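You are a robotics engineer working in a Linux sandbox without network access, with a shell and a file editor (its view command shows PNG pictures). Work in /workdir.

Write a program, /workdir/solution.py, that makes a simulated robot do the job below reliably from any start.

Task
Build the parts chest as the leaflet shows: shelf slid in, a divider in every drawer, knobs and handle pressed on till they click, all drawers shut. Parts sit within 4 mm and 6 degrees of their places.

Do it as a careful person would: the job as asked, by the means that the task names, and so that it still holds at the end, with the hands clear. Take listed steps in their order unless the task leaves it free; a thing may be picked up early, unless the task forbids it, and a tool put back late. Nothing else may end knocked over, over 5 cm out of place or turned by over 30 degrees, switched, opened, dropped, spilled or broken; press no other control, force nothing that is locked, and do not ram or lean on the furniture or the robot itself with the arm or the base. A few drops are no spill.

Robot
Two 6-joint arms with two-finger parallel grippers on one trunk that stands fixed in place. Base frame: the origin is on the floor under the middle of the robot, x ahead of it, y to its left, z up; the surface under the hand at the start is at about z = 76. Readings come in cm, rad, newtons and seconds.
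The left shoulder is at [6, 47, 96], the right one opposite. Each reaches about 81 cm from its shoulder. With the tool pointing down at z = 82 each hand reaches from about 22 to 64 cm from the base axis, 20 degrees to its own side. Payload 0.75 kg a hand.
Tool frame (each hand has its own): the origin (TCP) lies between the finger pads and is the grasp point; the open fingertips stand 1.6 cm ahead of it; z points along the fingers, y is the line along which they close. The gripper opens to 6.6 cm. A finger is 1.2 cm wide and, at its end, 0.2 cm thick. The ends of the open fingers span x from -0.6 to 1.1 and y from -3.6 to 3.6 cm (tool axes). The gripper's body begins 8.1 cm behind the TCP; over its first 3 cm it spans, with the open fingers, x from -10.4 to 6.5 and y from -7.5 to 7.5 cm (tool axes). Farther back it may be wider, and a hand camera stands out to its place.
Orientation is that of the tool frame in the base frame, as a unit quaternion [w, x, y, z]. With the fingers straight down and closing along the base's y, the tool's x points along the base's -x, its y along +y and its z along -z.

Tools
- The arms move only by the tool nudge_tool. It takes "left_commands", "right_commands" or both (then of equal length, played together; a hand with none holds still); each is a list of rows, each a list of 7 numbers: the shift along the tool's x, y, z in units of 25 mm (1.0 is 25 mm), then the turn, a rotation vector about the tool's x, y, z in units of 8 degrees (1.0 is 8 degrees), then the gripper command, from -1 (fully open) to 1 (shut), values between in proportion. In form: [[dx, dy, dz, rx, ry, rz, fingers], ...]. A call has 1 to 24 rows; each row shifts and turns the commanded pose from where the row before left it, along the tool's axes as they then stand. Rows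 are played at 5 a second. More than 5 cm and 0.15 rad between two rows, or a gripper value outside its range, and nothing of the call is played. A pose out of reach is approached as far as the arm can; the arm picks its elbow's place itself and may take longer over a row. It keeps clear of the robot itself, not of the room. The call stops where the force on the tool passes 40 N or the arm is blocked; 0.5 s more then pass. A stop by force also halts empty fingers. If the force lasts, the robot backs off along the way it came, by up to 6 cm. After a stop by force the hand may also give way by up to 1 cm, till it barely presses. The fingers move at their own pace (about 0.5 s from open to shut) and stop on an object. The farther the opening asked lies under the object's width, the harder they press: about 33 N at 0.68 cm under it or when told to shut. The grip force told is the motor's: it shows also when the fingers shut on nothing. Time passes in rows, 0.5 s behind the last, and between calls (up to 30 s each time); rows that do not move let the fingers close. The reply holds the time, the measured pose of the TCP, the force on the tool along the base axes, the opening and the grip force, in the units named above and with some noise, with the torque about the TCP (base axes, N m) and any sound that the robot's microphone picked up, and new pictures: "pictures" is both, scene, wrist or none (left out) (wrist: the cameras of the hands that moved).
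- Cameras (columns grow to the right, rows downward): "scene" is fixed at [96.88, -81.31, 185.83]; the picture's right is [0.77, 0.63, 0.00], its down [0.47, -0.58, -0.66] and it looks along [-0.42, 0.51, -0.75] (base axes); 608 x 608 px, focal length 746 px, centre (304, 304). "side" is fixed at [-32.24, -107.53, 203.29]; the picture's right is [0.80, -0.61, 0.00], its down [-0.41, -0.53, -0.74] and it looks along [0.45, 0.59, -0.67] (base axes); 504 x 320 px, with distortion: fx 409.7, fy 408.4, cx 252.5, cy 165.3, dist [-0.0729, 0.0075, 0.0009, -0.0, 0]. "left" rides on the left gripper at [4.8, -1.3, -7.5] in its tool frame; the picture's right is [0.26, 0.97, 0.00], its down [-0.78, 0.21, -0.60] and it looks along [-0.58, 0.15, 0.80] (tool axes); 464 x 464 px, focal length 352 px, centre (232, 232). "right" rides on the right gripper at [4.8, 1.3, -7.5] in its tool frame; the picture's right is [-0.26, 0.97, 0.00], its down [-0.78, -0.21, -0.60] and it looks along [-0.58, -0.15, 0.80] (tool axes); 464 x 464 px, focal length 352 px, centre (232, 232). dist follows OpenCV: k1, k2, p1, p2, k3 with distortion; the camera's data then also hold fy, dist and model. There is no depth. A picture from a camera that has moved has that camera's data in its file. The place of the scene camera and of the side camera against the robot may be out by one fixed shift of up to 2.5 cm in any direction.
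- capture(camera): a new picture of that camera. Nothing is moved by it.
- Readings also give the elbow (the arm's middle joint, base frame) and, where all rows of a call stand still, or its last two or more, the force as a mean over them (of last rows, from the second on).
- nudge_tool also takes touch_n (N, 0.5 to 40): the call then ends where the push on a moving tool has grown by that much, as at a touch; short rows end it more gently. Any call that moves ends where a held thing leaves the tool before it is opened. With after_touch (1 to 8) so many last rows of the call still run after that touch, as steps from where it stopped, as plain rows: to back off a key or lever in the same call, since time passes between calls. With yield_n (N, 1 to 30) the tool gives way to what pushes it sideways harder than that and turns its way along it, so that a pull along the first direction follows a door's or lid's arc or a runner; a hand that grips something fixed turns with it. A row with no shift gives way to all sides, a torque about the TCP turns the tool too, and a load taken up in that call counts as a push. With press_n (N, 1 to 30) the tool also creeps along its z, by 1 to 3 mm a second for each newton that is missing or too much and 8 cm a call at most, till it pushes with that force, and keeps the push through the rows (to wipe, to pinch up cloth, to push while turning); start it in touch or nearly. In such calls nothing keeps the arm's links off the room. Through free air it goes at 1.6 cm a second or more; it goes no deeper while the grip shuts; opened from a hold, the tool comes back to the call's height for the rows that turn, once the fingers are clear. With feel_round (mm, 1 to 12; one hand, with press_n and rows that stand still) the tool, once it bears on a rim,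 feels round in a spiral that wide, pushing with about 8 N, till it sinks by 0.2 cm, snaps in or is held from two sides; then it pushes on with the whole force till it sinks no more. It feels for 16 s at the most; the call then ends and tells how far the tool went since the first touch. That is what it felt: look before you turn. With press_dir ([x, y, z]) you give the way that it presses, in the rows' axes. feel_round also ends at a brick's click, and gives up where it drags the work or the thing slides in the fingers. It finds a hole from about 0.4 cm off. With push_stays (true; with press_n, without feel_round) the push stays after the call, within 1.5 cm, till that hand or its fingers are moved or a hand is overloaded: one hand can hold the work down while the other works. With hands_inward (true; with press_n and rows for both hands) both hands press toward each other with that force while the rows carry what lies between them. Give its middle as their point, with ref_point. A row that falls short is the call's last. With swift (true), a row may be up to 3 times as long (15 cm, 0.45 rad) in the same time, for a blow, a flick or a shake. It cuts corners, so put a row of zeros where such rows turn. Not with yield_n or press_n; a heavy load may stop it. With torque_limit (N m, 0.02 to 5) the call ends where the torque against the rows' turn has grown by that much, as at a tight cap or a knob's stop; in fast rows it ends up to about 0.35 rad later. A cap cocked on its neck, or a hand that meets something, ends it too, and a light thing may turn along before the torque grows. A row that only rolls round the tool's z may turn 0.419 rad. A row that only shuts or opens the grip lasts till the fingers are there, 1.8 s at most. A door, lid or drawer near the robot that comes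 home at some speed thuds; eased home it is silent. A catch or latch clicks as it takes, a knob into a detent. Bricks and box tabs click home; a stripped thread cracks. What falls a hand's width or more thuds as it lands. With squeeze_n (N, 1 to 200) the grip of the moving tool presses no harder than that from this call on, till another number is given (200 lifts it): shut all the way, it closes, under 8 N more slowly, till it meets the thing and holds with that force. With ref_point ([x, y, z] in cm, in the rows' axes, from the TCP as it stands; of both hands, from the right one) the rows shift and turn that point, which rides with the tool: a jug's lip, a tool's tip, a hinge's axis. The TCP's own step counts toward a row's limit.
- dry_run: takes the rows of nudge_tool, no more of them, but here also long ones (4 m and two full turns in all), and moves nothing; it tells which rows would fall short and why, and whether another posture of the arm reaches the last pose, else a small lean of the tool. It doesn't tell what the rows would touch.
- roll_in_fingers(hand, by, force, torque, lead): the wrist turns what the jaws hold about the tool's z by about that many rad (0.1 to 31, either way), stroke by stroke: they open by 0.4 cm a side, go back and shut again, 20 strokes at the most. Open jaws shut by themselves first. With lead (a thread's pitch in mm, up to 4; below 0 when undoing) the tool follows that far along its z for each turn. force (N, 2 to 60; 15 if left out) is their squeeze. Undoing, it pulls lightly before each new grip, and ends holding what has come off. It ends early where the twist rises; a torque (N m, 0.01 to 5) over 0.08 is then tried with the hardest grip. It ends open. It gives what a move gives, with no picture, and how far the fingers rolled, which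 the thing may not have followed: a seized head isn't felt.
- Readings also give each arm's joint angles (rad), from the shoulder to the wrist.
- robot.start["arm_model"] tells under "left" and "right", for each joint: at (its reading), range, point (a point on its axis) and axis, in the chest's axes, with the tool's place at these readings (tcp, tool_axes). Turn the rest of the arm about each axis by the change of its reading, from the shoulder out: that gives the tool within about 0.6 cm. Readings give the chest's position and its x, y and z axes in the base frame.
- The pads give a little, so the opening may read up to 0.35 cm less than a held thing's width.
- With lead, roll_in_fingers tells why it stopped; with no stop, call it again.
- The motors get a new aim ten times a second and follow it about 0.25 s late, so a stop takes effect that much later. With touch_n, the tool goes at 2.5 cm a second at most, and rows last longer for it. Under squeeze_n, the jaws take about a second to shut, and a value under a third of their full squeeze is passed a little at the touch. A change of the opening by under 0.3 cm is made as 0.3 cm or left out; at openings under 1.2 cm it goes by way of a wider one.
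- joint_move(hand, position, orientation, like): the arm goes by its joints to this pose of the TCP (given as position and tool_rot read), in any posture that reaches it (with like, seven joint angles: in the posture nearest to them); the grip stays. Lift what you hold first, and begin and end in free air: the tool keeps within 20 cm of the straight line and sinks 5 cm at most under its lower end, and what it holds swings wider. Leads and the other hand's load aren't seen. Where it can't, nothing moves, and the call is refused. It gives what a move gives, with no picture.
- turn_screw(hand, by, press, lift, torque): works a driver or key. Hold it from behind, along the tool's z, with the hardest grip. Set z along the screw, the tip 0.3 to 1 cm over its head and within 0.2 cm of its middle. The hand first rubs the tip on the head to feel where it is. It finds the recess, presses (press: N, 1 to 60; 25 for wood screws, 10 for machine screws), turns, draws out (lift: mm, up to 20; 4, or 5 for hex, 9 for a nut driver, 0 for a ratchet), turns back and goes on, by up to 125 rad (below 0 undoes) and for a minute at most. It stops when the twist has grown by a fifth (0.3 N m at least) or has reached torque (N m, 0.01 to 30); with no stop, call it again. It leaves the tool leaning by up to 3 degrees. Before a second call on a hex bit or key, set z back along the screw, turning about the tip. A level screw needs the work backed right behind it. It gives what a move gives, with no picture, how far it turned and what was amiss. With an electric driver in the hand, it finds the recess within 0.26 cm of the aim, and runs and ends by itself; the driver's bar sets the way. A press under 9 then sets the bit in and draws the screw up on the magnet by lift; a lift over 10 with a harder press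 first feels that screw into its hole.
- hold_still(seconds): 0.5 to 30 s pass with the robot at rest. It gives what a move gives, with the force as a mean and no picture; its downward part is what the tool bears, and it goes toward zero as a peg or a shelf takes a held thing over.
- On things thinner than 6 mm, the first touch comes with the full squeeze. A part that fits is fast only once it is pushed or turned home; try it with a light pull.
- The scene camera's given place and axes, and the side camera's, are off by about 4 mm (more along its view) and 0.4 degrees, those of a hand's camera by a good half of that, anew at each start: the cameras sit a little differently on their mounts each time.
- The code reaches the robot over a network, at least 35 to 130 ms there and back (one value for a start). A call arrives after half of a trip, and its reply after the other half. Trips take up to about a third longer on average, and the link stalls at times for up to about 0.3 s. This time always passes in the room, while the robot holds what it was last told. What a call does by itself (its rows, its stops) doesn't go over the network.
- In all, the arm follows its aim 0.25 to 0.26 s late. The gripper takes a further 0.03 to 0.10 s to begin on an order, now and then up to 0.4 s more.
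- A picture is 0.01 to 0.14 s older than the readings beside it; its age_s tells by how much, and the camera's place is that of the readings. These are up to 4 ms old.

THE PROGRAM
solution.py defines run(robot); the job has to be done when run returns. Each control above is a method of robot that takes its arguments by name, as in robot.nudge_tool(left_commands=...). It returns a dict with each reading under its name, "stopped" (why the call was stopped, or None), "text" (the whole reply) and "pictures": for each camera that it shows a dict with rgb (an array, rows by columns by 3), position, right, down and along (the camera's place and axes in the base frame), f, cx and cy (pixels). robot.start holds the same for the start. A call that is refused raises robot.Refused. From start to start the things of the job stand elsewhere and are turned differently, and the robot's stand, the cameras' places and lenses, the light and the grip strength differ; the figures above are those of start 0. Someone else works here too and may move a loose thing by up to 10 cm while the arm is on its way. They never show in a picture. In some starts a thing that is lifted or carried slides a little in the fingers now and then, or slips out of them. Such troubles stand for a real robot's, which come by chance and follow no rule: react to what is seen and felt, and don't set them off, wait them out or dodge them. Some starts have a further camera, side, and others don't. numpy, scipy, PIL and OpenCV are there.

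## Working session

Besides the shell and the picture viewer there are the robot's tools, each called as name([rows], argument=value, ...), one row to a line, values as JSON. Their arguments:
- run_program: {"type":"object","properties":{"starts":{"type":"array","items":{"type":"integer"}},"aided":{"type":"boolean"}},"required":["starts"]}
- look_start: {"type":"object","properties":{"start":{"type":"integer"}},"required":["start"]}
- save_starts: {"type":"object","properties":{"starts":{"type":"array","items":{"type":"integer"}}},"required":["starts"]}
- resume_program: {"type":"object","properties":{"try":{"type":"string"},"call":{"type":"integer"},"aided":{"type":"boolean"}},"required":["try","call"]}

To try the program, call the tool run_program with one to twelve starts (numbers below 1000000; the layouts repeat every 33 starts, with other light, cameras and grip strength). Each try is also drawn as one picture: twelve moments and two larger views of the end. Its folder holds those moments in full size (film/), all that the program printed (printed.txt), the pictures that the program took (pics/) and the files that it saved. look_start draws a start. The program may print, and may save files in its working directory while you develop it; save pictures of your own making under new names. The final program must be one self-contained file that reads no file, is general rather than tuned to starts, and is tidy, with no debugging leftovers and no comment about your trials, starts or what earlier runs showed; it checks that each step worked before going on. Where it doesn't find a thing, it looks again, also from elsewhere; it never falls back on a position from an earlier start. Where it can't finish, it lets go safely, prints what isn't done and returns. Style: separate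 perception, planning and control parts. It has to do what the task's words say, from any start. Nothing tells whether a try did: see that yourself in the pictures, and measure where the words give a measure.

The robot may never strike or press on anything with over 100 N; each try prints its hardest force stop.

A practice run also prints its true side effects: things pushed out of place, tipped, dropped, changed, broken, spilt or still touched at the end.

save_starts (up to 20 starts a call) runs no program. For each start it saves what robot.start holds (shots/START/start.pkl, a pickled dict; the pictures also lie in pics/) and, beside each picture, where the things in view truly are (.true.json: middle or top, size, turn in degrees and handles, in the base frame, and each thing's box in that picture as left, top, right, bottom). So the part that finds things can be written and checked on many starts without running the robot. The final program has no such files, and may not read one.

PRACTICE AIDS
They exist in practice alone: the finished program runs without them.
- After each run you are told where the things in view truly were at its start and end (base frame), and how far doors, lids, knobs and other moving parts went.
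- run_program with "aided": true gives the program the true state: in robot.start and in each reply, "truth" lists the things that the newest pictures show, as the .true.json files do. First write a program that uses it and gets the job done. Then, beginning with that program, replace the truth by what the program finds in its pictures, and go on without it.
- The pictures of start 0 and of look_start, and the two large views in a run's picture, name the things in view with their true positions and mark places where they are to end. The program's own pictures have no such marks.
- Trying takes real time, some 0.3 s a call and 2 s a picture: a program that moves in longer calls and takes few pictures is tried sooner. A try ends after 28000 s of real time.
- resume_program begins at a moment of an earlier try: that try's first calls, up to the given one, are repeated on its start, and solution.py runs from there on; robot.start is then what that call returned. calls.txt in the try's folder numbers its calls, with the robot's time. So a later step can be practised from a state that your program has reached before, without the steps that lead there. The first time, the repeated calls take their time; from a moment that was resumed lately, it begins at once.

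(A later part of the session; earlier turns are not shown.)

View /workdir/v/a.png

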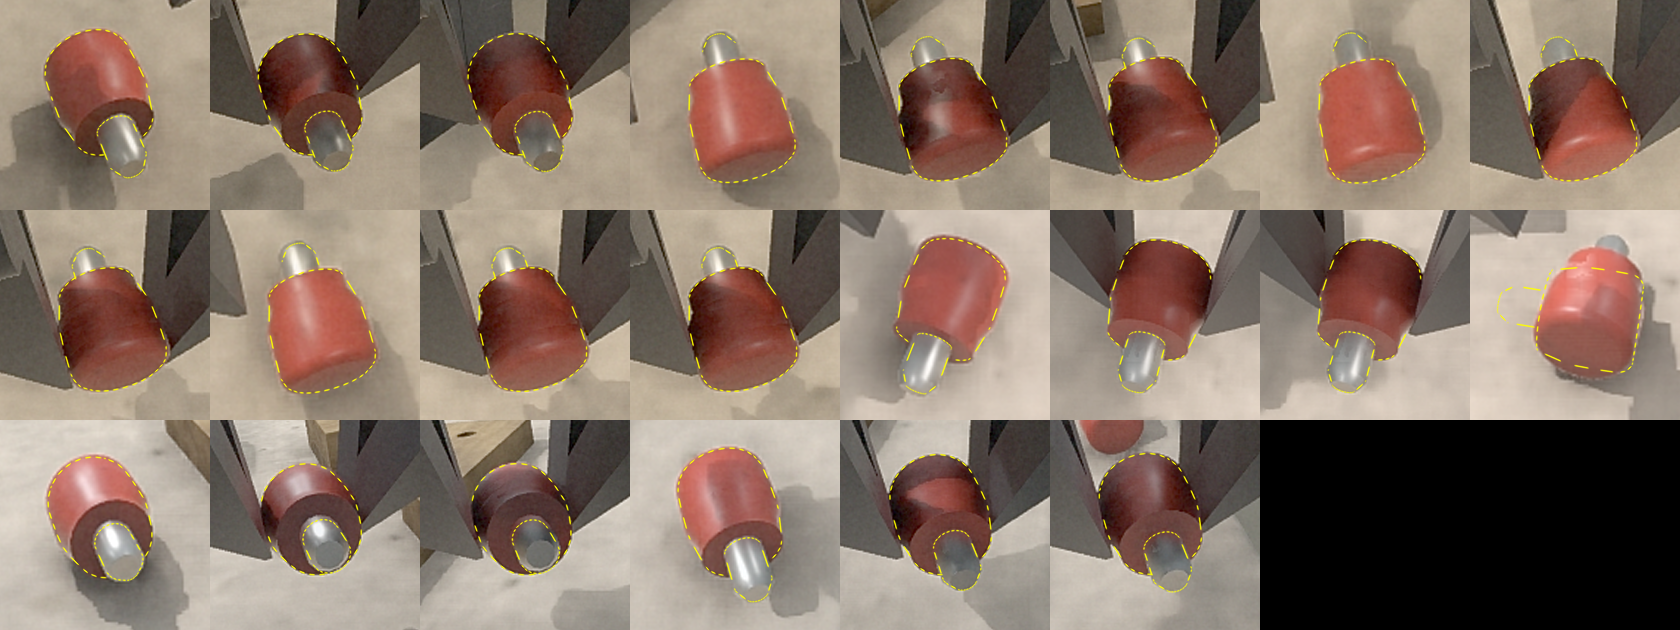

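```bash
cd /workdir/dev; wc -l src/*.py *.py
```

```text
    14 src/00_head.py
   122 src/10_geometry.py
   124 src/20_kinematics.py
   151 src/25_shapes.py
   189 src/30_views.py
   150 src/40_edges.py
   229 src/45_finding.py
    98 src/50_world.py
    38 src/52_grips.py
   119 src/55_routes.py
   152 src/60_control.py
   144 src/70_skills.py
    82 ba.py
    64 base0.py
     8 build.py
    10 crop.py
    39 devtail.py
    24 e1.py
    32 e2.py
     2 e3.py
    24 e4.py
    15 fit1.py
    48 fit2.py
    14 fv.py
    24 kin0.py
    69 lib.py
    13 mont.py
    14 plot.py
    13 show.py
     9 sv.py
    12 t.py
    13 t_cal.py
    48 t_cal2.py
    58 t_cal3.py
    30 t_find.py
    28 t_plan.py
  2223 total
```

```bash
cd /workdir/dev; cat src/00_head.py src/10_geometry.py src/20_kinematics.py src/25_shapes.py
```

```text
"""Builds the parts chest: shelf, six dividers, six knobs, six drawers and the handle, in this order."""

import functools
import itertools
import math

import cv2
import numpy as np

cv2.setNumThreads(1)


class Failure(Exception):
    """A step did not work."""
# ---------------------------------------------------------------------------
# Geometry: poses are 4 x 4 matrices, lengths are in cm, angles in rad
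# ---------------------------------------------------------------------------

X, Y, Z = np.eye(3)
DEG = math.pi / 180
TABLE_Z = 76.0


def rotation(vector):
    return cv2.Rodrigues(np.asarray(vector, float))[0]


def rotation_vector(matrix):
    axis = 0.5 * np.array([matrix[2, 1] - matrix[1, 2], matrix[0, 2] - matrix[2, 0],
                           matrix[1, 0] - matrix[0, 1]])
    sine, cosine = np.linalg.norm(axis), 0.5 * (np.trace(matrix) - 1)
    if cosine < -0.99:
        return cv2.Rodrigues(np.ascontiguousarray(matrix))[0].ravel()
    return axis * (math.atan2(sine, cosine) / sine if sine > 1e-9 else 1.0)


def quaternion_matrix(q):
    w, x, y, z = np.asarray(q, float) / np.linalg.norm(q)
    return np.array([[1 - 2 * (y * y + z * z), 2 * (x * y - w * z), 2 * (x * z + w * y)],
                     [2 * (x * y + w * z), 1 - 2 * (x * x + z * z), 2 * (y * z - w * x)],
                     [2 * (x * z - w * y), 2 * (y * z + w * x), 1 - 2 * (x * x + y * y)]])


def rot_x(angle):
    c, s = math.cos(angle), math.sin(angle)
    return np.array([[1.0, 0, 0], [0, c, -s], [0, s, c]])


def rot_y(angle):
    c, s = math.cos(angle), math.sin(angle)
    return np.array([[c, 0, s], [0, 1.0, 0], [-s, 0, c]])


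def rot_z(angle):
    c, s = math.cos(angle), math.sin(angle)
    return np.array([[c, -s, 0], [s, c, 0], [0, 0, 1.0]])


def pose(position=(0, 0, 0), axes=None):
    result = np.eye(4)
    result[:3, 3] = position
    if axes is not None:
        result[:3, :3] = axes
    return result


def flat_pose(x, y, yaw, z=TABLE_Z):
    return pose((x, y, z), rot_z(yaw))


def inverse(frame):
    return pose(-frame[:3, :3].T @ frame[:3, 3], frame[:3, :3].T)


def apply(frame, points):
    return np.asarray(points, float) @ frame[:3, :3].T + frame[:3, 3]


def apply_each(frames, points):
    """The points as each of many frames places them."""
    return (frames[:, :3, :3] @ points.T + frames[:, :3, 3:]).transpose(0, 2, 1)


def shifted(frames, offset):
    result = np.array(frames)
    result[..., :3, 3] += offset
    return result


def turned(frame, angle=math.pi):
    return frame @ pose(axes=rot_z(angle))


def distance(first, second):
    return float(np.linalg.norm(first[:3, 3] - second[:3, 3]))


def nudged(frame, twist):
    """The frame shifted and turned about its own origin, both along the outer axes."""
    return pose(frame[:3, 3] + twist[:3], rotation(twist[3:]) @ frame[:3, :3])


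def difference(start, end):
    """The twist for which nudged(start, twist) is end."""
    return np.r_[end[:3, 3] - start[:3, 3], rotation_vector(end[:3, :3] @ start[:3, :3].T)]


def blend(start, end, share):
    return nudged(start, share * difference(start, end))


def yaw_of(frame):
    return math.atan2(frame[1, 0], frame[0, 0])


def wrap(angle):
    return (angle + math.pi) % (2 * math.pi) - math.pi


def ramp(values, start, end):
    return np.clip((values - start) / (end - start), 0, 1)


def unit(vector):
    return np.asarray(vector, float) / np.linalg.norm(vector)


def cross(a, b):
    return np.stack([a[..., 1] * b[..., 2] - a[..., 2] * b[..., 1],
                     a[..., 2] * b[..., 0] - a[..., 0] * b[..., 2],
                     a[..., 0] * b[..., 1] - a[..., 1] * b[..., 0]], -1)


def tool_axes(yaw=0.0, pitch=0.0, lean=0.0):
    """Fingers down, the camera looking toward yaw; pitch swings them that way, lean to its left."""
    return rot_z(yaw) @ rot_x(lean) @ rot_y(-pitch) @ np.diag([-1.0, 1.0, -1.0])
# ---------------------------------------------------------------------------
# Kinematics
# ---------------------------------------------------------------------------

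SIDES = ("left", "right")
UPPER_ARM = np.array([5.955, 0.0, 30.0])
FOREARM = 30.0
HAND_LENGTH = 19.98
JOINT_LOW = np.array([-3.0, -1.75, 0.36, -2.98, -1.78, -2.98])
JOINT_HIGH = np.array([3.0, 1.19, 3.0, 2.98, 2.14, 2.98])

# Sections of a finger from its tip back: z, least and most x, inner and outer y beyond half the opening
FINGER = np.array([(1.6, -0.1, 0.88, 0.0, 0.12), (-3.3, -1.85, 1.9, 0.5, 2.3), (-4.0, -2.15, 2.6, 0.55, 2.6),
                   (-4.7, -2.5, 2.9, 0.6, 2.8), (-5.7, -2.9, 2.8, 0.6, 2.8), (-7.7, -2.2, 2.2, 0.6, 2.8)])
FINGERTIP = np.array([0.4, 0.0, 1.58])
# Centres of the balls that cover the gripper's rail, cameras, motor and wrist
BALL_RADIUS = 1.5
BALLS = np.array([(x, y, -9.1) for x in (-2.4, 0.8) for y in np.linspace(-6.3, 6.3, 6)]
                 + [(x, side * y, z) for side in (1, -1) for x, y, z in (
                     (5.3, 1.5, -8.7), (3.2, 1.5, -9.5), (-5.5, 1.8, -10.9), (-8.0, 1.8, -10.9), (-10.6, 1.8, -10.9),
                     (-10.6, 1.8, -13.0), (-2.7, 1.8, -15.5), (0.7, 1.8, -12.5), (0.7, 1.8, -15.5),
                     (-2.3, 2.3, -20.0), (2.3, 2.3, -20.0))])


@functools.lru_cache
def finger_points(opening):
    """Points along the fingers' outer edges."""
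    depths = np.array([1.6, 0.7, -0.4, -1.7, -3.3, -4.7, -6.2])
    low, high, _, outer = (np.interp(-depths, -FINGER[:, 0], column) for column in FINGER.T[1:])
    return np.vstack([np.c_[x, side * (opening / 2 + outer), depths] for x in (low, high) for side in (1, -1)])


def finger_corners(section, opening, side):
    z, low, high, inner, outer = section
    return np.array([(x, side * (opening / 2 + y), z) for x in (low, high) for y in (inner, outer)])


class Arm:
    """One arm's chain, with the joint offsets and the camera mount that calibration finds."""

    def __init__(self, side, start):
        self.side = side
        self.sign = 1.0 if side == "left" else -1.0
        shoulder = np.array(start["arm_model"][side]["point"][1], float)
        self.shoulder = np.round(shoulder + start["chest position"], 1)
        self.joint_signs = np.array([-self.sign, 1, 1, -self.sign, 1, -self.sign])
        along = unit([-0.577, 0.1527 * self.sign, 0.8024])
        right = unit(np.cross(along, Z) * self.sign) * self.sign
        self.nominal_mount = pose((4.77, -1.26 * self.sign, -7.505),
                                  np.c_[right, np.cross(along, right), along])
        self.set_calibration(np.zeros(12))
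        self.bench_colour = np.ones(3)

    def set_calibration(self, values):
        self.calibration = np.array(values, float)
        self.offsets = self.calibration[:6]
        self.mount = nudged(self.nominal_mount, self.calibration[6:])

    def chain(self, q):
        """The tool's pose, the joints' axes and a point on each axis."""
        base = rot_z(q[0])
        elbow = self.shoulder + base @ rot_y(q[1]) @ UPPER_ARM
        forearm = base @ rot_y(q[1] + q[2])
        wrist = elbow + forearm[:, 2] * FOREARM
        rolled = forearm @ rot_z(q[3])
        hand = rolled @ rot_y(q[4])
        axes = np.array([Z, base[:, 1], base[:, 1], forearm[:, 2], rolled[:, 1], hand[:, 2]])
        points = np.array([self.shoulder, self.shoulder, elbow, wrist, wrist, wrist])
        return pose(wrist + hand[:, 2] * HAND_LENGTH, hand @ rot_z(q[5])), axes, points

    def forward(self, q):
        return self.chain(q)[0]

    def jacobian(self, q, point=None):
        tool, axes, points = self.chain(q)
        point = tool[:3, 3] if point is None else point
        return np.vstack([cross(axes, point - points).T, axes.T])

    def solve(self, tools):
        """Joint angles, with the wrist bent downward, for any array of poses; NaN where out of reach."""
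        wrist = tools[..., :3, 3] - HAND_LENGTH * tools[..., :3, 2] - self.shoulder
        radius, height = np.hypot(wrist[..., 0], wrist[..., 1]), wrist[..., 2]
        upper, crank = math.hypot(UPPER_ARM[0], UPPER_ARM[2]), math.atan2(UPPER_ARM[0], UPPER_ARM[2])
        cosine = (radius ** 2 + height ** 2 - upper ** 2 - FOREARM ** 2) / (2 * upper * FOREARM)
        bend = np.arccos(np.where(np.abs(cosine) <= 1, cosine, np.nan))
        swing = np.arctan2(wrist[..., 1], wrist[..., 0])
        slope = np.arctan2(radius, height) - np.arctan2(FOREARM * np.sin(bend), upper + FOREARM * cosine) + bend
        outward = np.cos(swing)[..., None] * tools[..., 0, :3] + np.sin(swing)[..., None] * tools[..., 1, :3]
        across = np.cos(swing)[..., None] * tools[..., 1, :3] - np.sin(swing)[..., None] * tools[..., 0, :3]
        along = np.sin(slope)[..., None] * outward + np.cos(slope)[..., None] * tools[..., 2, :3]
        below = np.cos(slope) * outward[..., 2] - np.sin(slope) * tools[..., 2, 2]
        return np.stack([swing, slope - bend - crank, bend + crank, np.arctan2(across[..., 2], below),
                         np.arccos(np.clip(along[..., 2], -1, 1)), np.arctan2(along[..., 1], -along[..., 0])], -1)

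    def room(self, q):
        """How far the joint that is nearest to a limit is from it."""
        motors = q - self.offsets
        return np.nan_to_num(np.minimum(motors - JOINT_LOW, JOINT_HIGH - motors).min(-1), nan=-1)

    def strain(self, tools):
        """How awkward poses are: 0 when easy, some units near the limits and infinite beyond them."""
        q = self.solve(tools)
        room = self.room(q)
        awkward = (3 * ramp(room, 0.45, 0.08) + 3 * ramp(q[..., 4], 0.6, 0.2) ** 2
                   + 2 * ramp(np.abs(q[..., 3]), 1.0, 2.0))
        return np.where((room > 0.08) & (q[..., 4] > 0.2) & (np.abs(q[..., 3]) < 2.0), awkward, np.inf)

    def within_reach(self, tool, radius=59.2):
        """The pose, drawn level toward the shoulder if it is too far from it."""
        wrist = tool[:3, 3] - HAND_LENGTH * tool[:3, 2] - self.shoulder
        excess = math.hypot(wrist[0], wrist[1]) - math.sqrt(max(radius ** 2 - wrist[2] ** 2, 0))
        return shifted(tool, -max(excess, 0) * unit(wrist * (1, 1, 0)))

    def motor_angles(self, reply):
        """The joint readings, sharpened with the finer readings of the tool and the elbow."""
        q = np.array(reply[self.side + "_joint angles"], float)[[0, 1, 3, 4, 5, 6]] * self.joint_signs
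        tool, axes, points = self.chain(q)
        told = pose(reply[self.side + "_position"], quaternion_matrix(reply[self.side + "_tool_rot"]))
        elbow = np.zeros((3, 6))
        elbow[:, :2] = cross(axes[:2], points[2] - points[:2]).T
        rows = np.vstack([self.jacobian(q), elbow, np.eye(6)])
        misses = np.r_[difference(tool, told), reply[self.side + "_elbow"] - points[2], np.zeros(6)]
        weights = 1 / np.repeat([0.01, 0.001, 0.02, 0.0006, 0.0006], 3)
        return q + np.linalg.lstsq(rows * weights[:, None], misses * weights, rcond=None)[0]
# ---------------------------------------------------------------------------
# The parts' shapes. A part's x runs from its front to its back, its z upward.
# ---------------------------------------------------------------------------


class Shape:
    """Solid boxes, and the edges that show in pictures, cut into short pieces.

    An edge is (start, end, radius); one with a radius is the axis of a rod whose outline shows.
    A lump is a cloud of points on a round body whose outline shows.
    """

    def __init__(self, name, boxes, edges, piece=1.0, opaque=True, lumps=()):
        self.name, self.opaque, self.lumps = name, opaque, lumps
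        bounds = np.sort(np.array(boxes, float).reshape(-1, 3, 2), axis=2)
        self.centres, self.halves = bounds.mean(2), np.diff(bounds, axis=2)[..., 0] / 2
        self.low, self.high = bounds[..., 0].min(0), bounds[..., 1].max(0)
        self.middle = (self.low + self.high) / 2
        pieces = []
        for start, end, radius in edges:
            start, end = np.array(start, float), np.array(end, float)
            count = max(1, round(np.linalg.norm(end - start) / piece))
            pieces += [np.r_[start + (end - start) * (index + 0.5) / count, (end - start) / count, side]
                       for index in range(count) for side in {radius, -radius}]
        pieces = np.reshape(pieces, (-1, 7))
        self.points, self.spans, self.radii = pieces[:, :3], pieces[:, 3:6], pieces[:, 6]

    def underside(self):
        """Points on the bottom and round the top of the box that holds the shape."""
        xs, ys = (np.linspace(low, high, int((high - low) / 1.6) + 2) for low, high in zip(self.low, self.high[:2]))
        return np.array([(x, y, self.low[2]) for x in xs for y in ys]
                        + [(x, y, self.high[2]) for x in xs[[0, -1]] for y in ys[[0, -1]]])


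def strokes(*points, radius=0.0):
    return [(start, end, radius) for start, end in zip(points, points[1:])]


def loop(*points):
    return strokes(*points, points[0])


def level_loop(x0, x1, half_width, z):
    return loop((x0, -half_width, z), (x1, -half_width, z), (x1, half_width, z), (x0, half_width, z))


def circle(centre, radius, u, v, count=10):
    reach = radius * (1 + 3.3 / count ** 2)
    return loop(*[centre + reach * (math.cos(angle) * u + math.sin(angle) * v)
                  for angle in np.arange(count) * 2 * math.pi / count])


def lathed(*profile):
    return np.array([(x, radius * math.cos(angle), radius * math.sin(angle))
                     for x, radius in profile for angle in np.arange(0, 360, 15) * DEG])


def both_sides(edges):
    flip = np.array([1, -1, 1])
    return edges + [(start * flip, end * flip, radius) for start, end, radius in edges]


def block_edges(half_depth, half_width, height):
    return (level_loop(-half_depth, half_depth, half_width, height)
            + level_loop(-half_depth, half_depth, half_width, 0)
            + both_sides([((x, half_width, 0), (x, half_width, height), 0.0)
                          for x in (-half_depth, half_depth)]))


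def paired(x0, x1, y0, y1, z0, z1):
    return [(x0, x1, y0, y1, z0, z1), (x0, x1, -y0, -y1, z0, z1)]


def block(name, half_depth, half_width, height):
    return Shape(name, [(-half_depth, half_depth, -half_width, half_width, 0, height)],
                 block_edges(half_depth, half_width, height))


CASE_FRONT, CASE_FLOOR, CASE_LEDGE, CASE_TOP, SOCKET_TOP = -4.45, 1.4, 5.45, 9.8, 10.7
BAY_PITCH, SOCKET_Y = 5.55, 4.0
CASE = Shape(
    "case",
    [(-4.45, 4.45, -8.5, 8.5, 0, CASE_FLOOR), (-4.45, 4.45, -8.5, 8.5, 9.6, CASE_TOP),
     (4.25, 4.45, -8.5, 8.5, 0, CASE_TOP), *paired(-4.45, 4.45, 8.3, 8.5, 0, CASE_TOP),
     *paired(-0.7, 0.7, 3.3, 4.7, CASE_TOP, SOCKET_TOP)],
    block_edges(4.45, 8.5, CASE_TOP) + strokes((-4.45, -8.3, CASE_FLOOR), (-4.45, 8.3, CASE_FLOOR))
    + both_sides(circle((0, SOCKET_Y, SOCKET_TOP), 0.7, X, Y, 8)
                 + circle((0, SOCKET_Y, SOCKET_TOP), 0.33, X, Y, 6)),
    piece=1.4)

SHELF_PLATE, RIB_Y, RIB_TOP = 0.12, 2.78, 1.5
SHELF = Shape(
    "shelf",
    [(-4.2, 4.2, -8.2, 8.2, 0, SHELF_PLATE), *paired(-4.2, 4.2, 2.72, 2.84, 0, RIB_TOP)],
    both_sides(strokes((-4.2, 0, SHELF_PLATE), (-4.2, 7.95, SHELF_PLATE), (-3.6, 8.2, SHELF_PLATE),
                       (3.6, 8.2, SHELF_PLATE), (4.2, 7.95, SHELF_PLATE), (4.2, 0, SHELF_PLATE))
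               + strokes((-4.2, 2.72, RIB_TOP), (4.2, 2.72, RIB_TOP))
               + strokes((-4.2, 2.84, SHELF_PLATE), (-4.2, 2.84, RIB_TOP), (4.2, 2.84, RIB_TOP),
                         (4.2, 2.84, SHELF_PLATE))),
    piece=1.3)

DRAWER_END, DRAWER_SIDE, DRAWER_TOP, DRAWER_WALL = 4.16, 2.52, 3.6, 0.12
GROOVE = np.array([0.3, 0.0, DRAWER_WALL])
HOLE = np.array([-DRAWER_END, 0.0, 1.8])
DRAWER = Shape(
    "drawer",
    [(-4.16, 4.16, -2.52, 2.52, 0, 0.12), (-4.16, -4.04, -2.6, 2.6, 0, 3.6), (4.04, 4.16, -2.52, 2.52, 0, 3.6),
     *paired(-4.16, 4.16, 2.4, 2.52, 0, 3.6)],
    block_edges(DRAWER_END, DRAWER_SIDE, DRAWER_TOP) + level_loop(-4.04, 4.04, 2.4, DRAWER_TOP)
    + circle(HOLE, 0.38, Y, Z, 8))

DIVIDER_TOP = 3.2
DIVIDER = Shape(
    "divider",
    [(-0.08, 0.08, -2.35, 2.35, 0, DIVIDER_TOP)],
    [edge for x in (-0.08, 0.08) for edge in loop((x, -2.35, 0), (x, 2.35, 0), (x, 2.35, 3.2), (x, -2.35, 3.2))],
    piece=0.8)

KNOB_RADIUS, KNOB_LENGTH, PIN_LENGTH = 0.8, 1.6, 0.8
KNOB = Shape(
    "knob", [(-KNOB_LENGTH, 0, -0.8, 0.8, -0.8, 0.8), (0, PIN_LENGTH, -0.3, 0.3, -0.3, 0.3)], [], opaque=False,
    lumps=[lathed((-1.6, 0.66), (-1.53, 0.76), (-1.4, 0.81), (-1.0, 0.82), (-0.55, 0.81), (0, 0.68)),
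           lathed((0, 0.31), (0.3, 0.31), (0.6, 0.31), (0.8, 0.18))])

WIRE_RADIUS, COLLAR_RADIUS, BAR_Z, HANDLE_PIN = 0.46, 0.61, 2.55, 0.7
HANDLE = Shape(
    "handle",
    [(-0.46, 0.46, -4.3, 4.3, 2.1, 3.0), *paired(-0.5, 0.5, 3.5, 4.5, 0, 2.6),
     *paired(-0.28, 0.28, 3.72, 4.28, -HANDLE_PIN, 0)],
    both_sides(strokes((0, 0, BAR_Z), (0, 2.8, BAR_Z), (0, 3.4, 2.39), (0, 3.84, 1.95), (0, 4, 1.35), (0, 4, 0.4),
                       radius=WIRE_RADIUS)
               + strokes((0, 4, 0.3), (0, 4, 0), radius=COLLAR_RADIUS)
               + strokes((0, 4, -0.05), (0, 4, -0.5), radius=0.28)),
    piece=0.7, opaque=False)

CASE_MOUTH = Shape(
    "mouth", [(0, 0, 0, 0, 0, 0)],
    strokes((-4.45, -8.3, CASE_FLOOR), (-4.45, 8.3, CASE_FLOOR))
    + both_sides(strokes((-4.2, RIB_Y, CASE_FLOOR), (3.0, RIB_Y, CASE_FLOOR))
                 + strokes((-4.3, 8.3, CASE_FLOOR), (3.0, 8.3, CASE_FLOOR))), opaque=False)
DRAWER_HOLE = Shape("hole", [(0, 0, 0, 0, 0, 0)], circle(HOLE, 0.38, Y, Z, 8), opaque=False)

RACK = block("rack", 3.2, 10.1, 1.6)
LONG_STRIP = block("long strip", 2.0, 11.75, 1.2)
SHORT_STRIP = block("short strip", 2.0, 5.5, 1.2)
REST = Shape("rest", [*paired(-4.0, 4.0, 4.3, 5.8, 0, 1.6), (-1.2, 1.2, -4.3, 4.3, 0, 0.8)],
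             both_sides(loop((-4, 4.3, 1.6), (4, 4.3, 1.6), (4, 5.8, 1.6), (-4, 5.8, 1.6))))
LEAFLET_LEAN = 22 * DEG
LEAFLET = Shape("leaflet", [(0, 8, -21, 21, -1, 30.6)],
                loop((0, -21, 0.4), (0, 21, 0.4), (0, 21, 30.6), (0, -21, 30.6)), piece=2.5, opaque=False)
```

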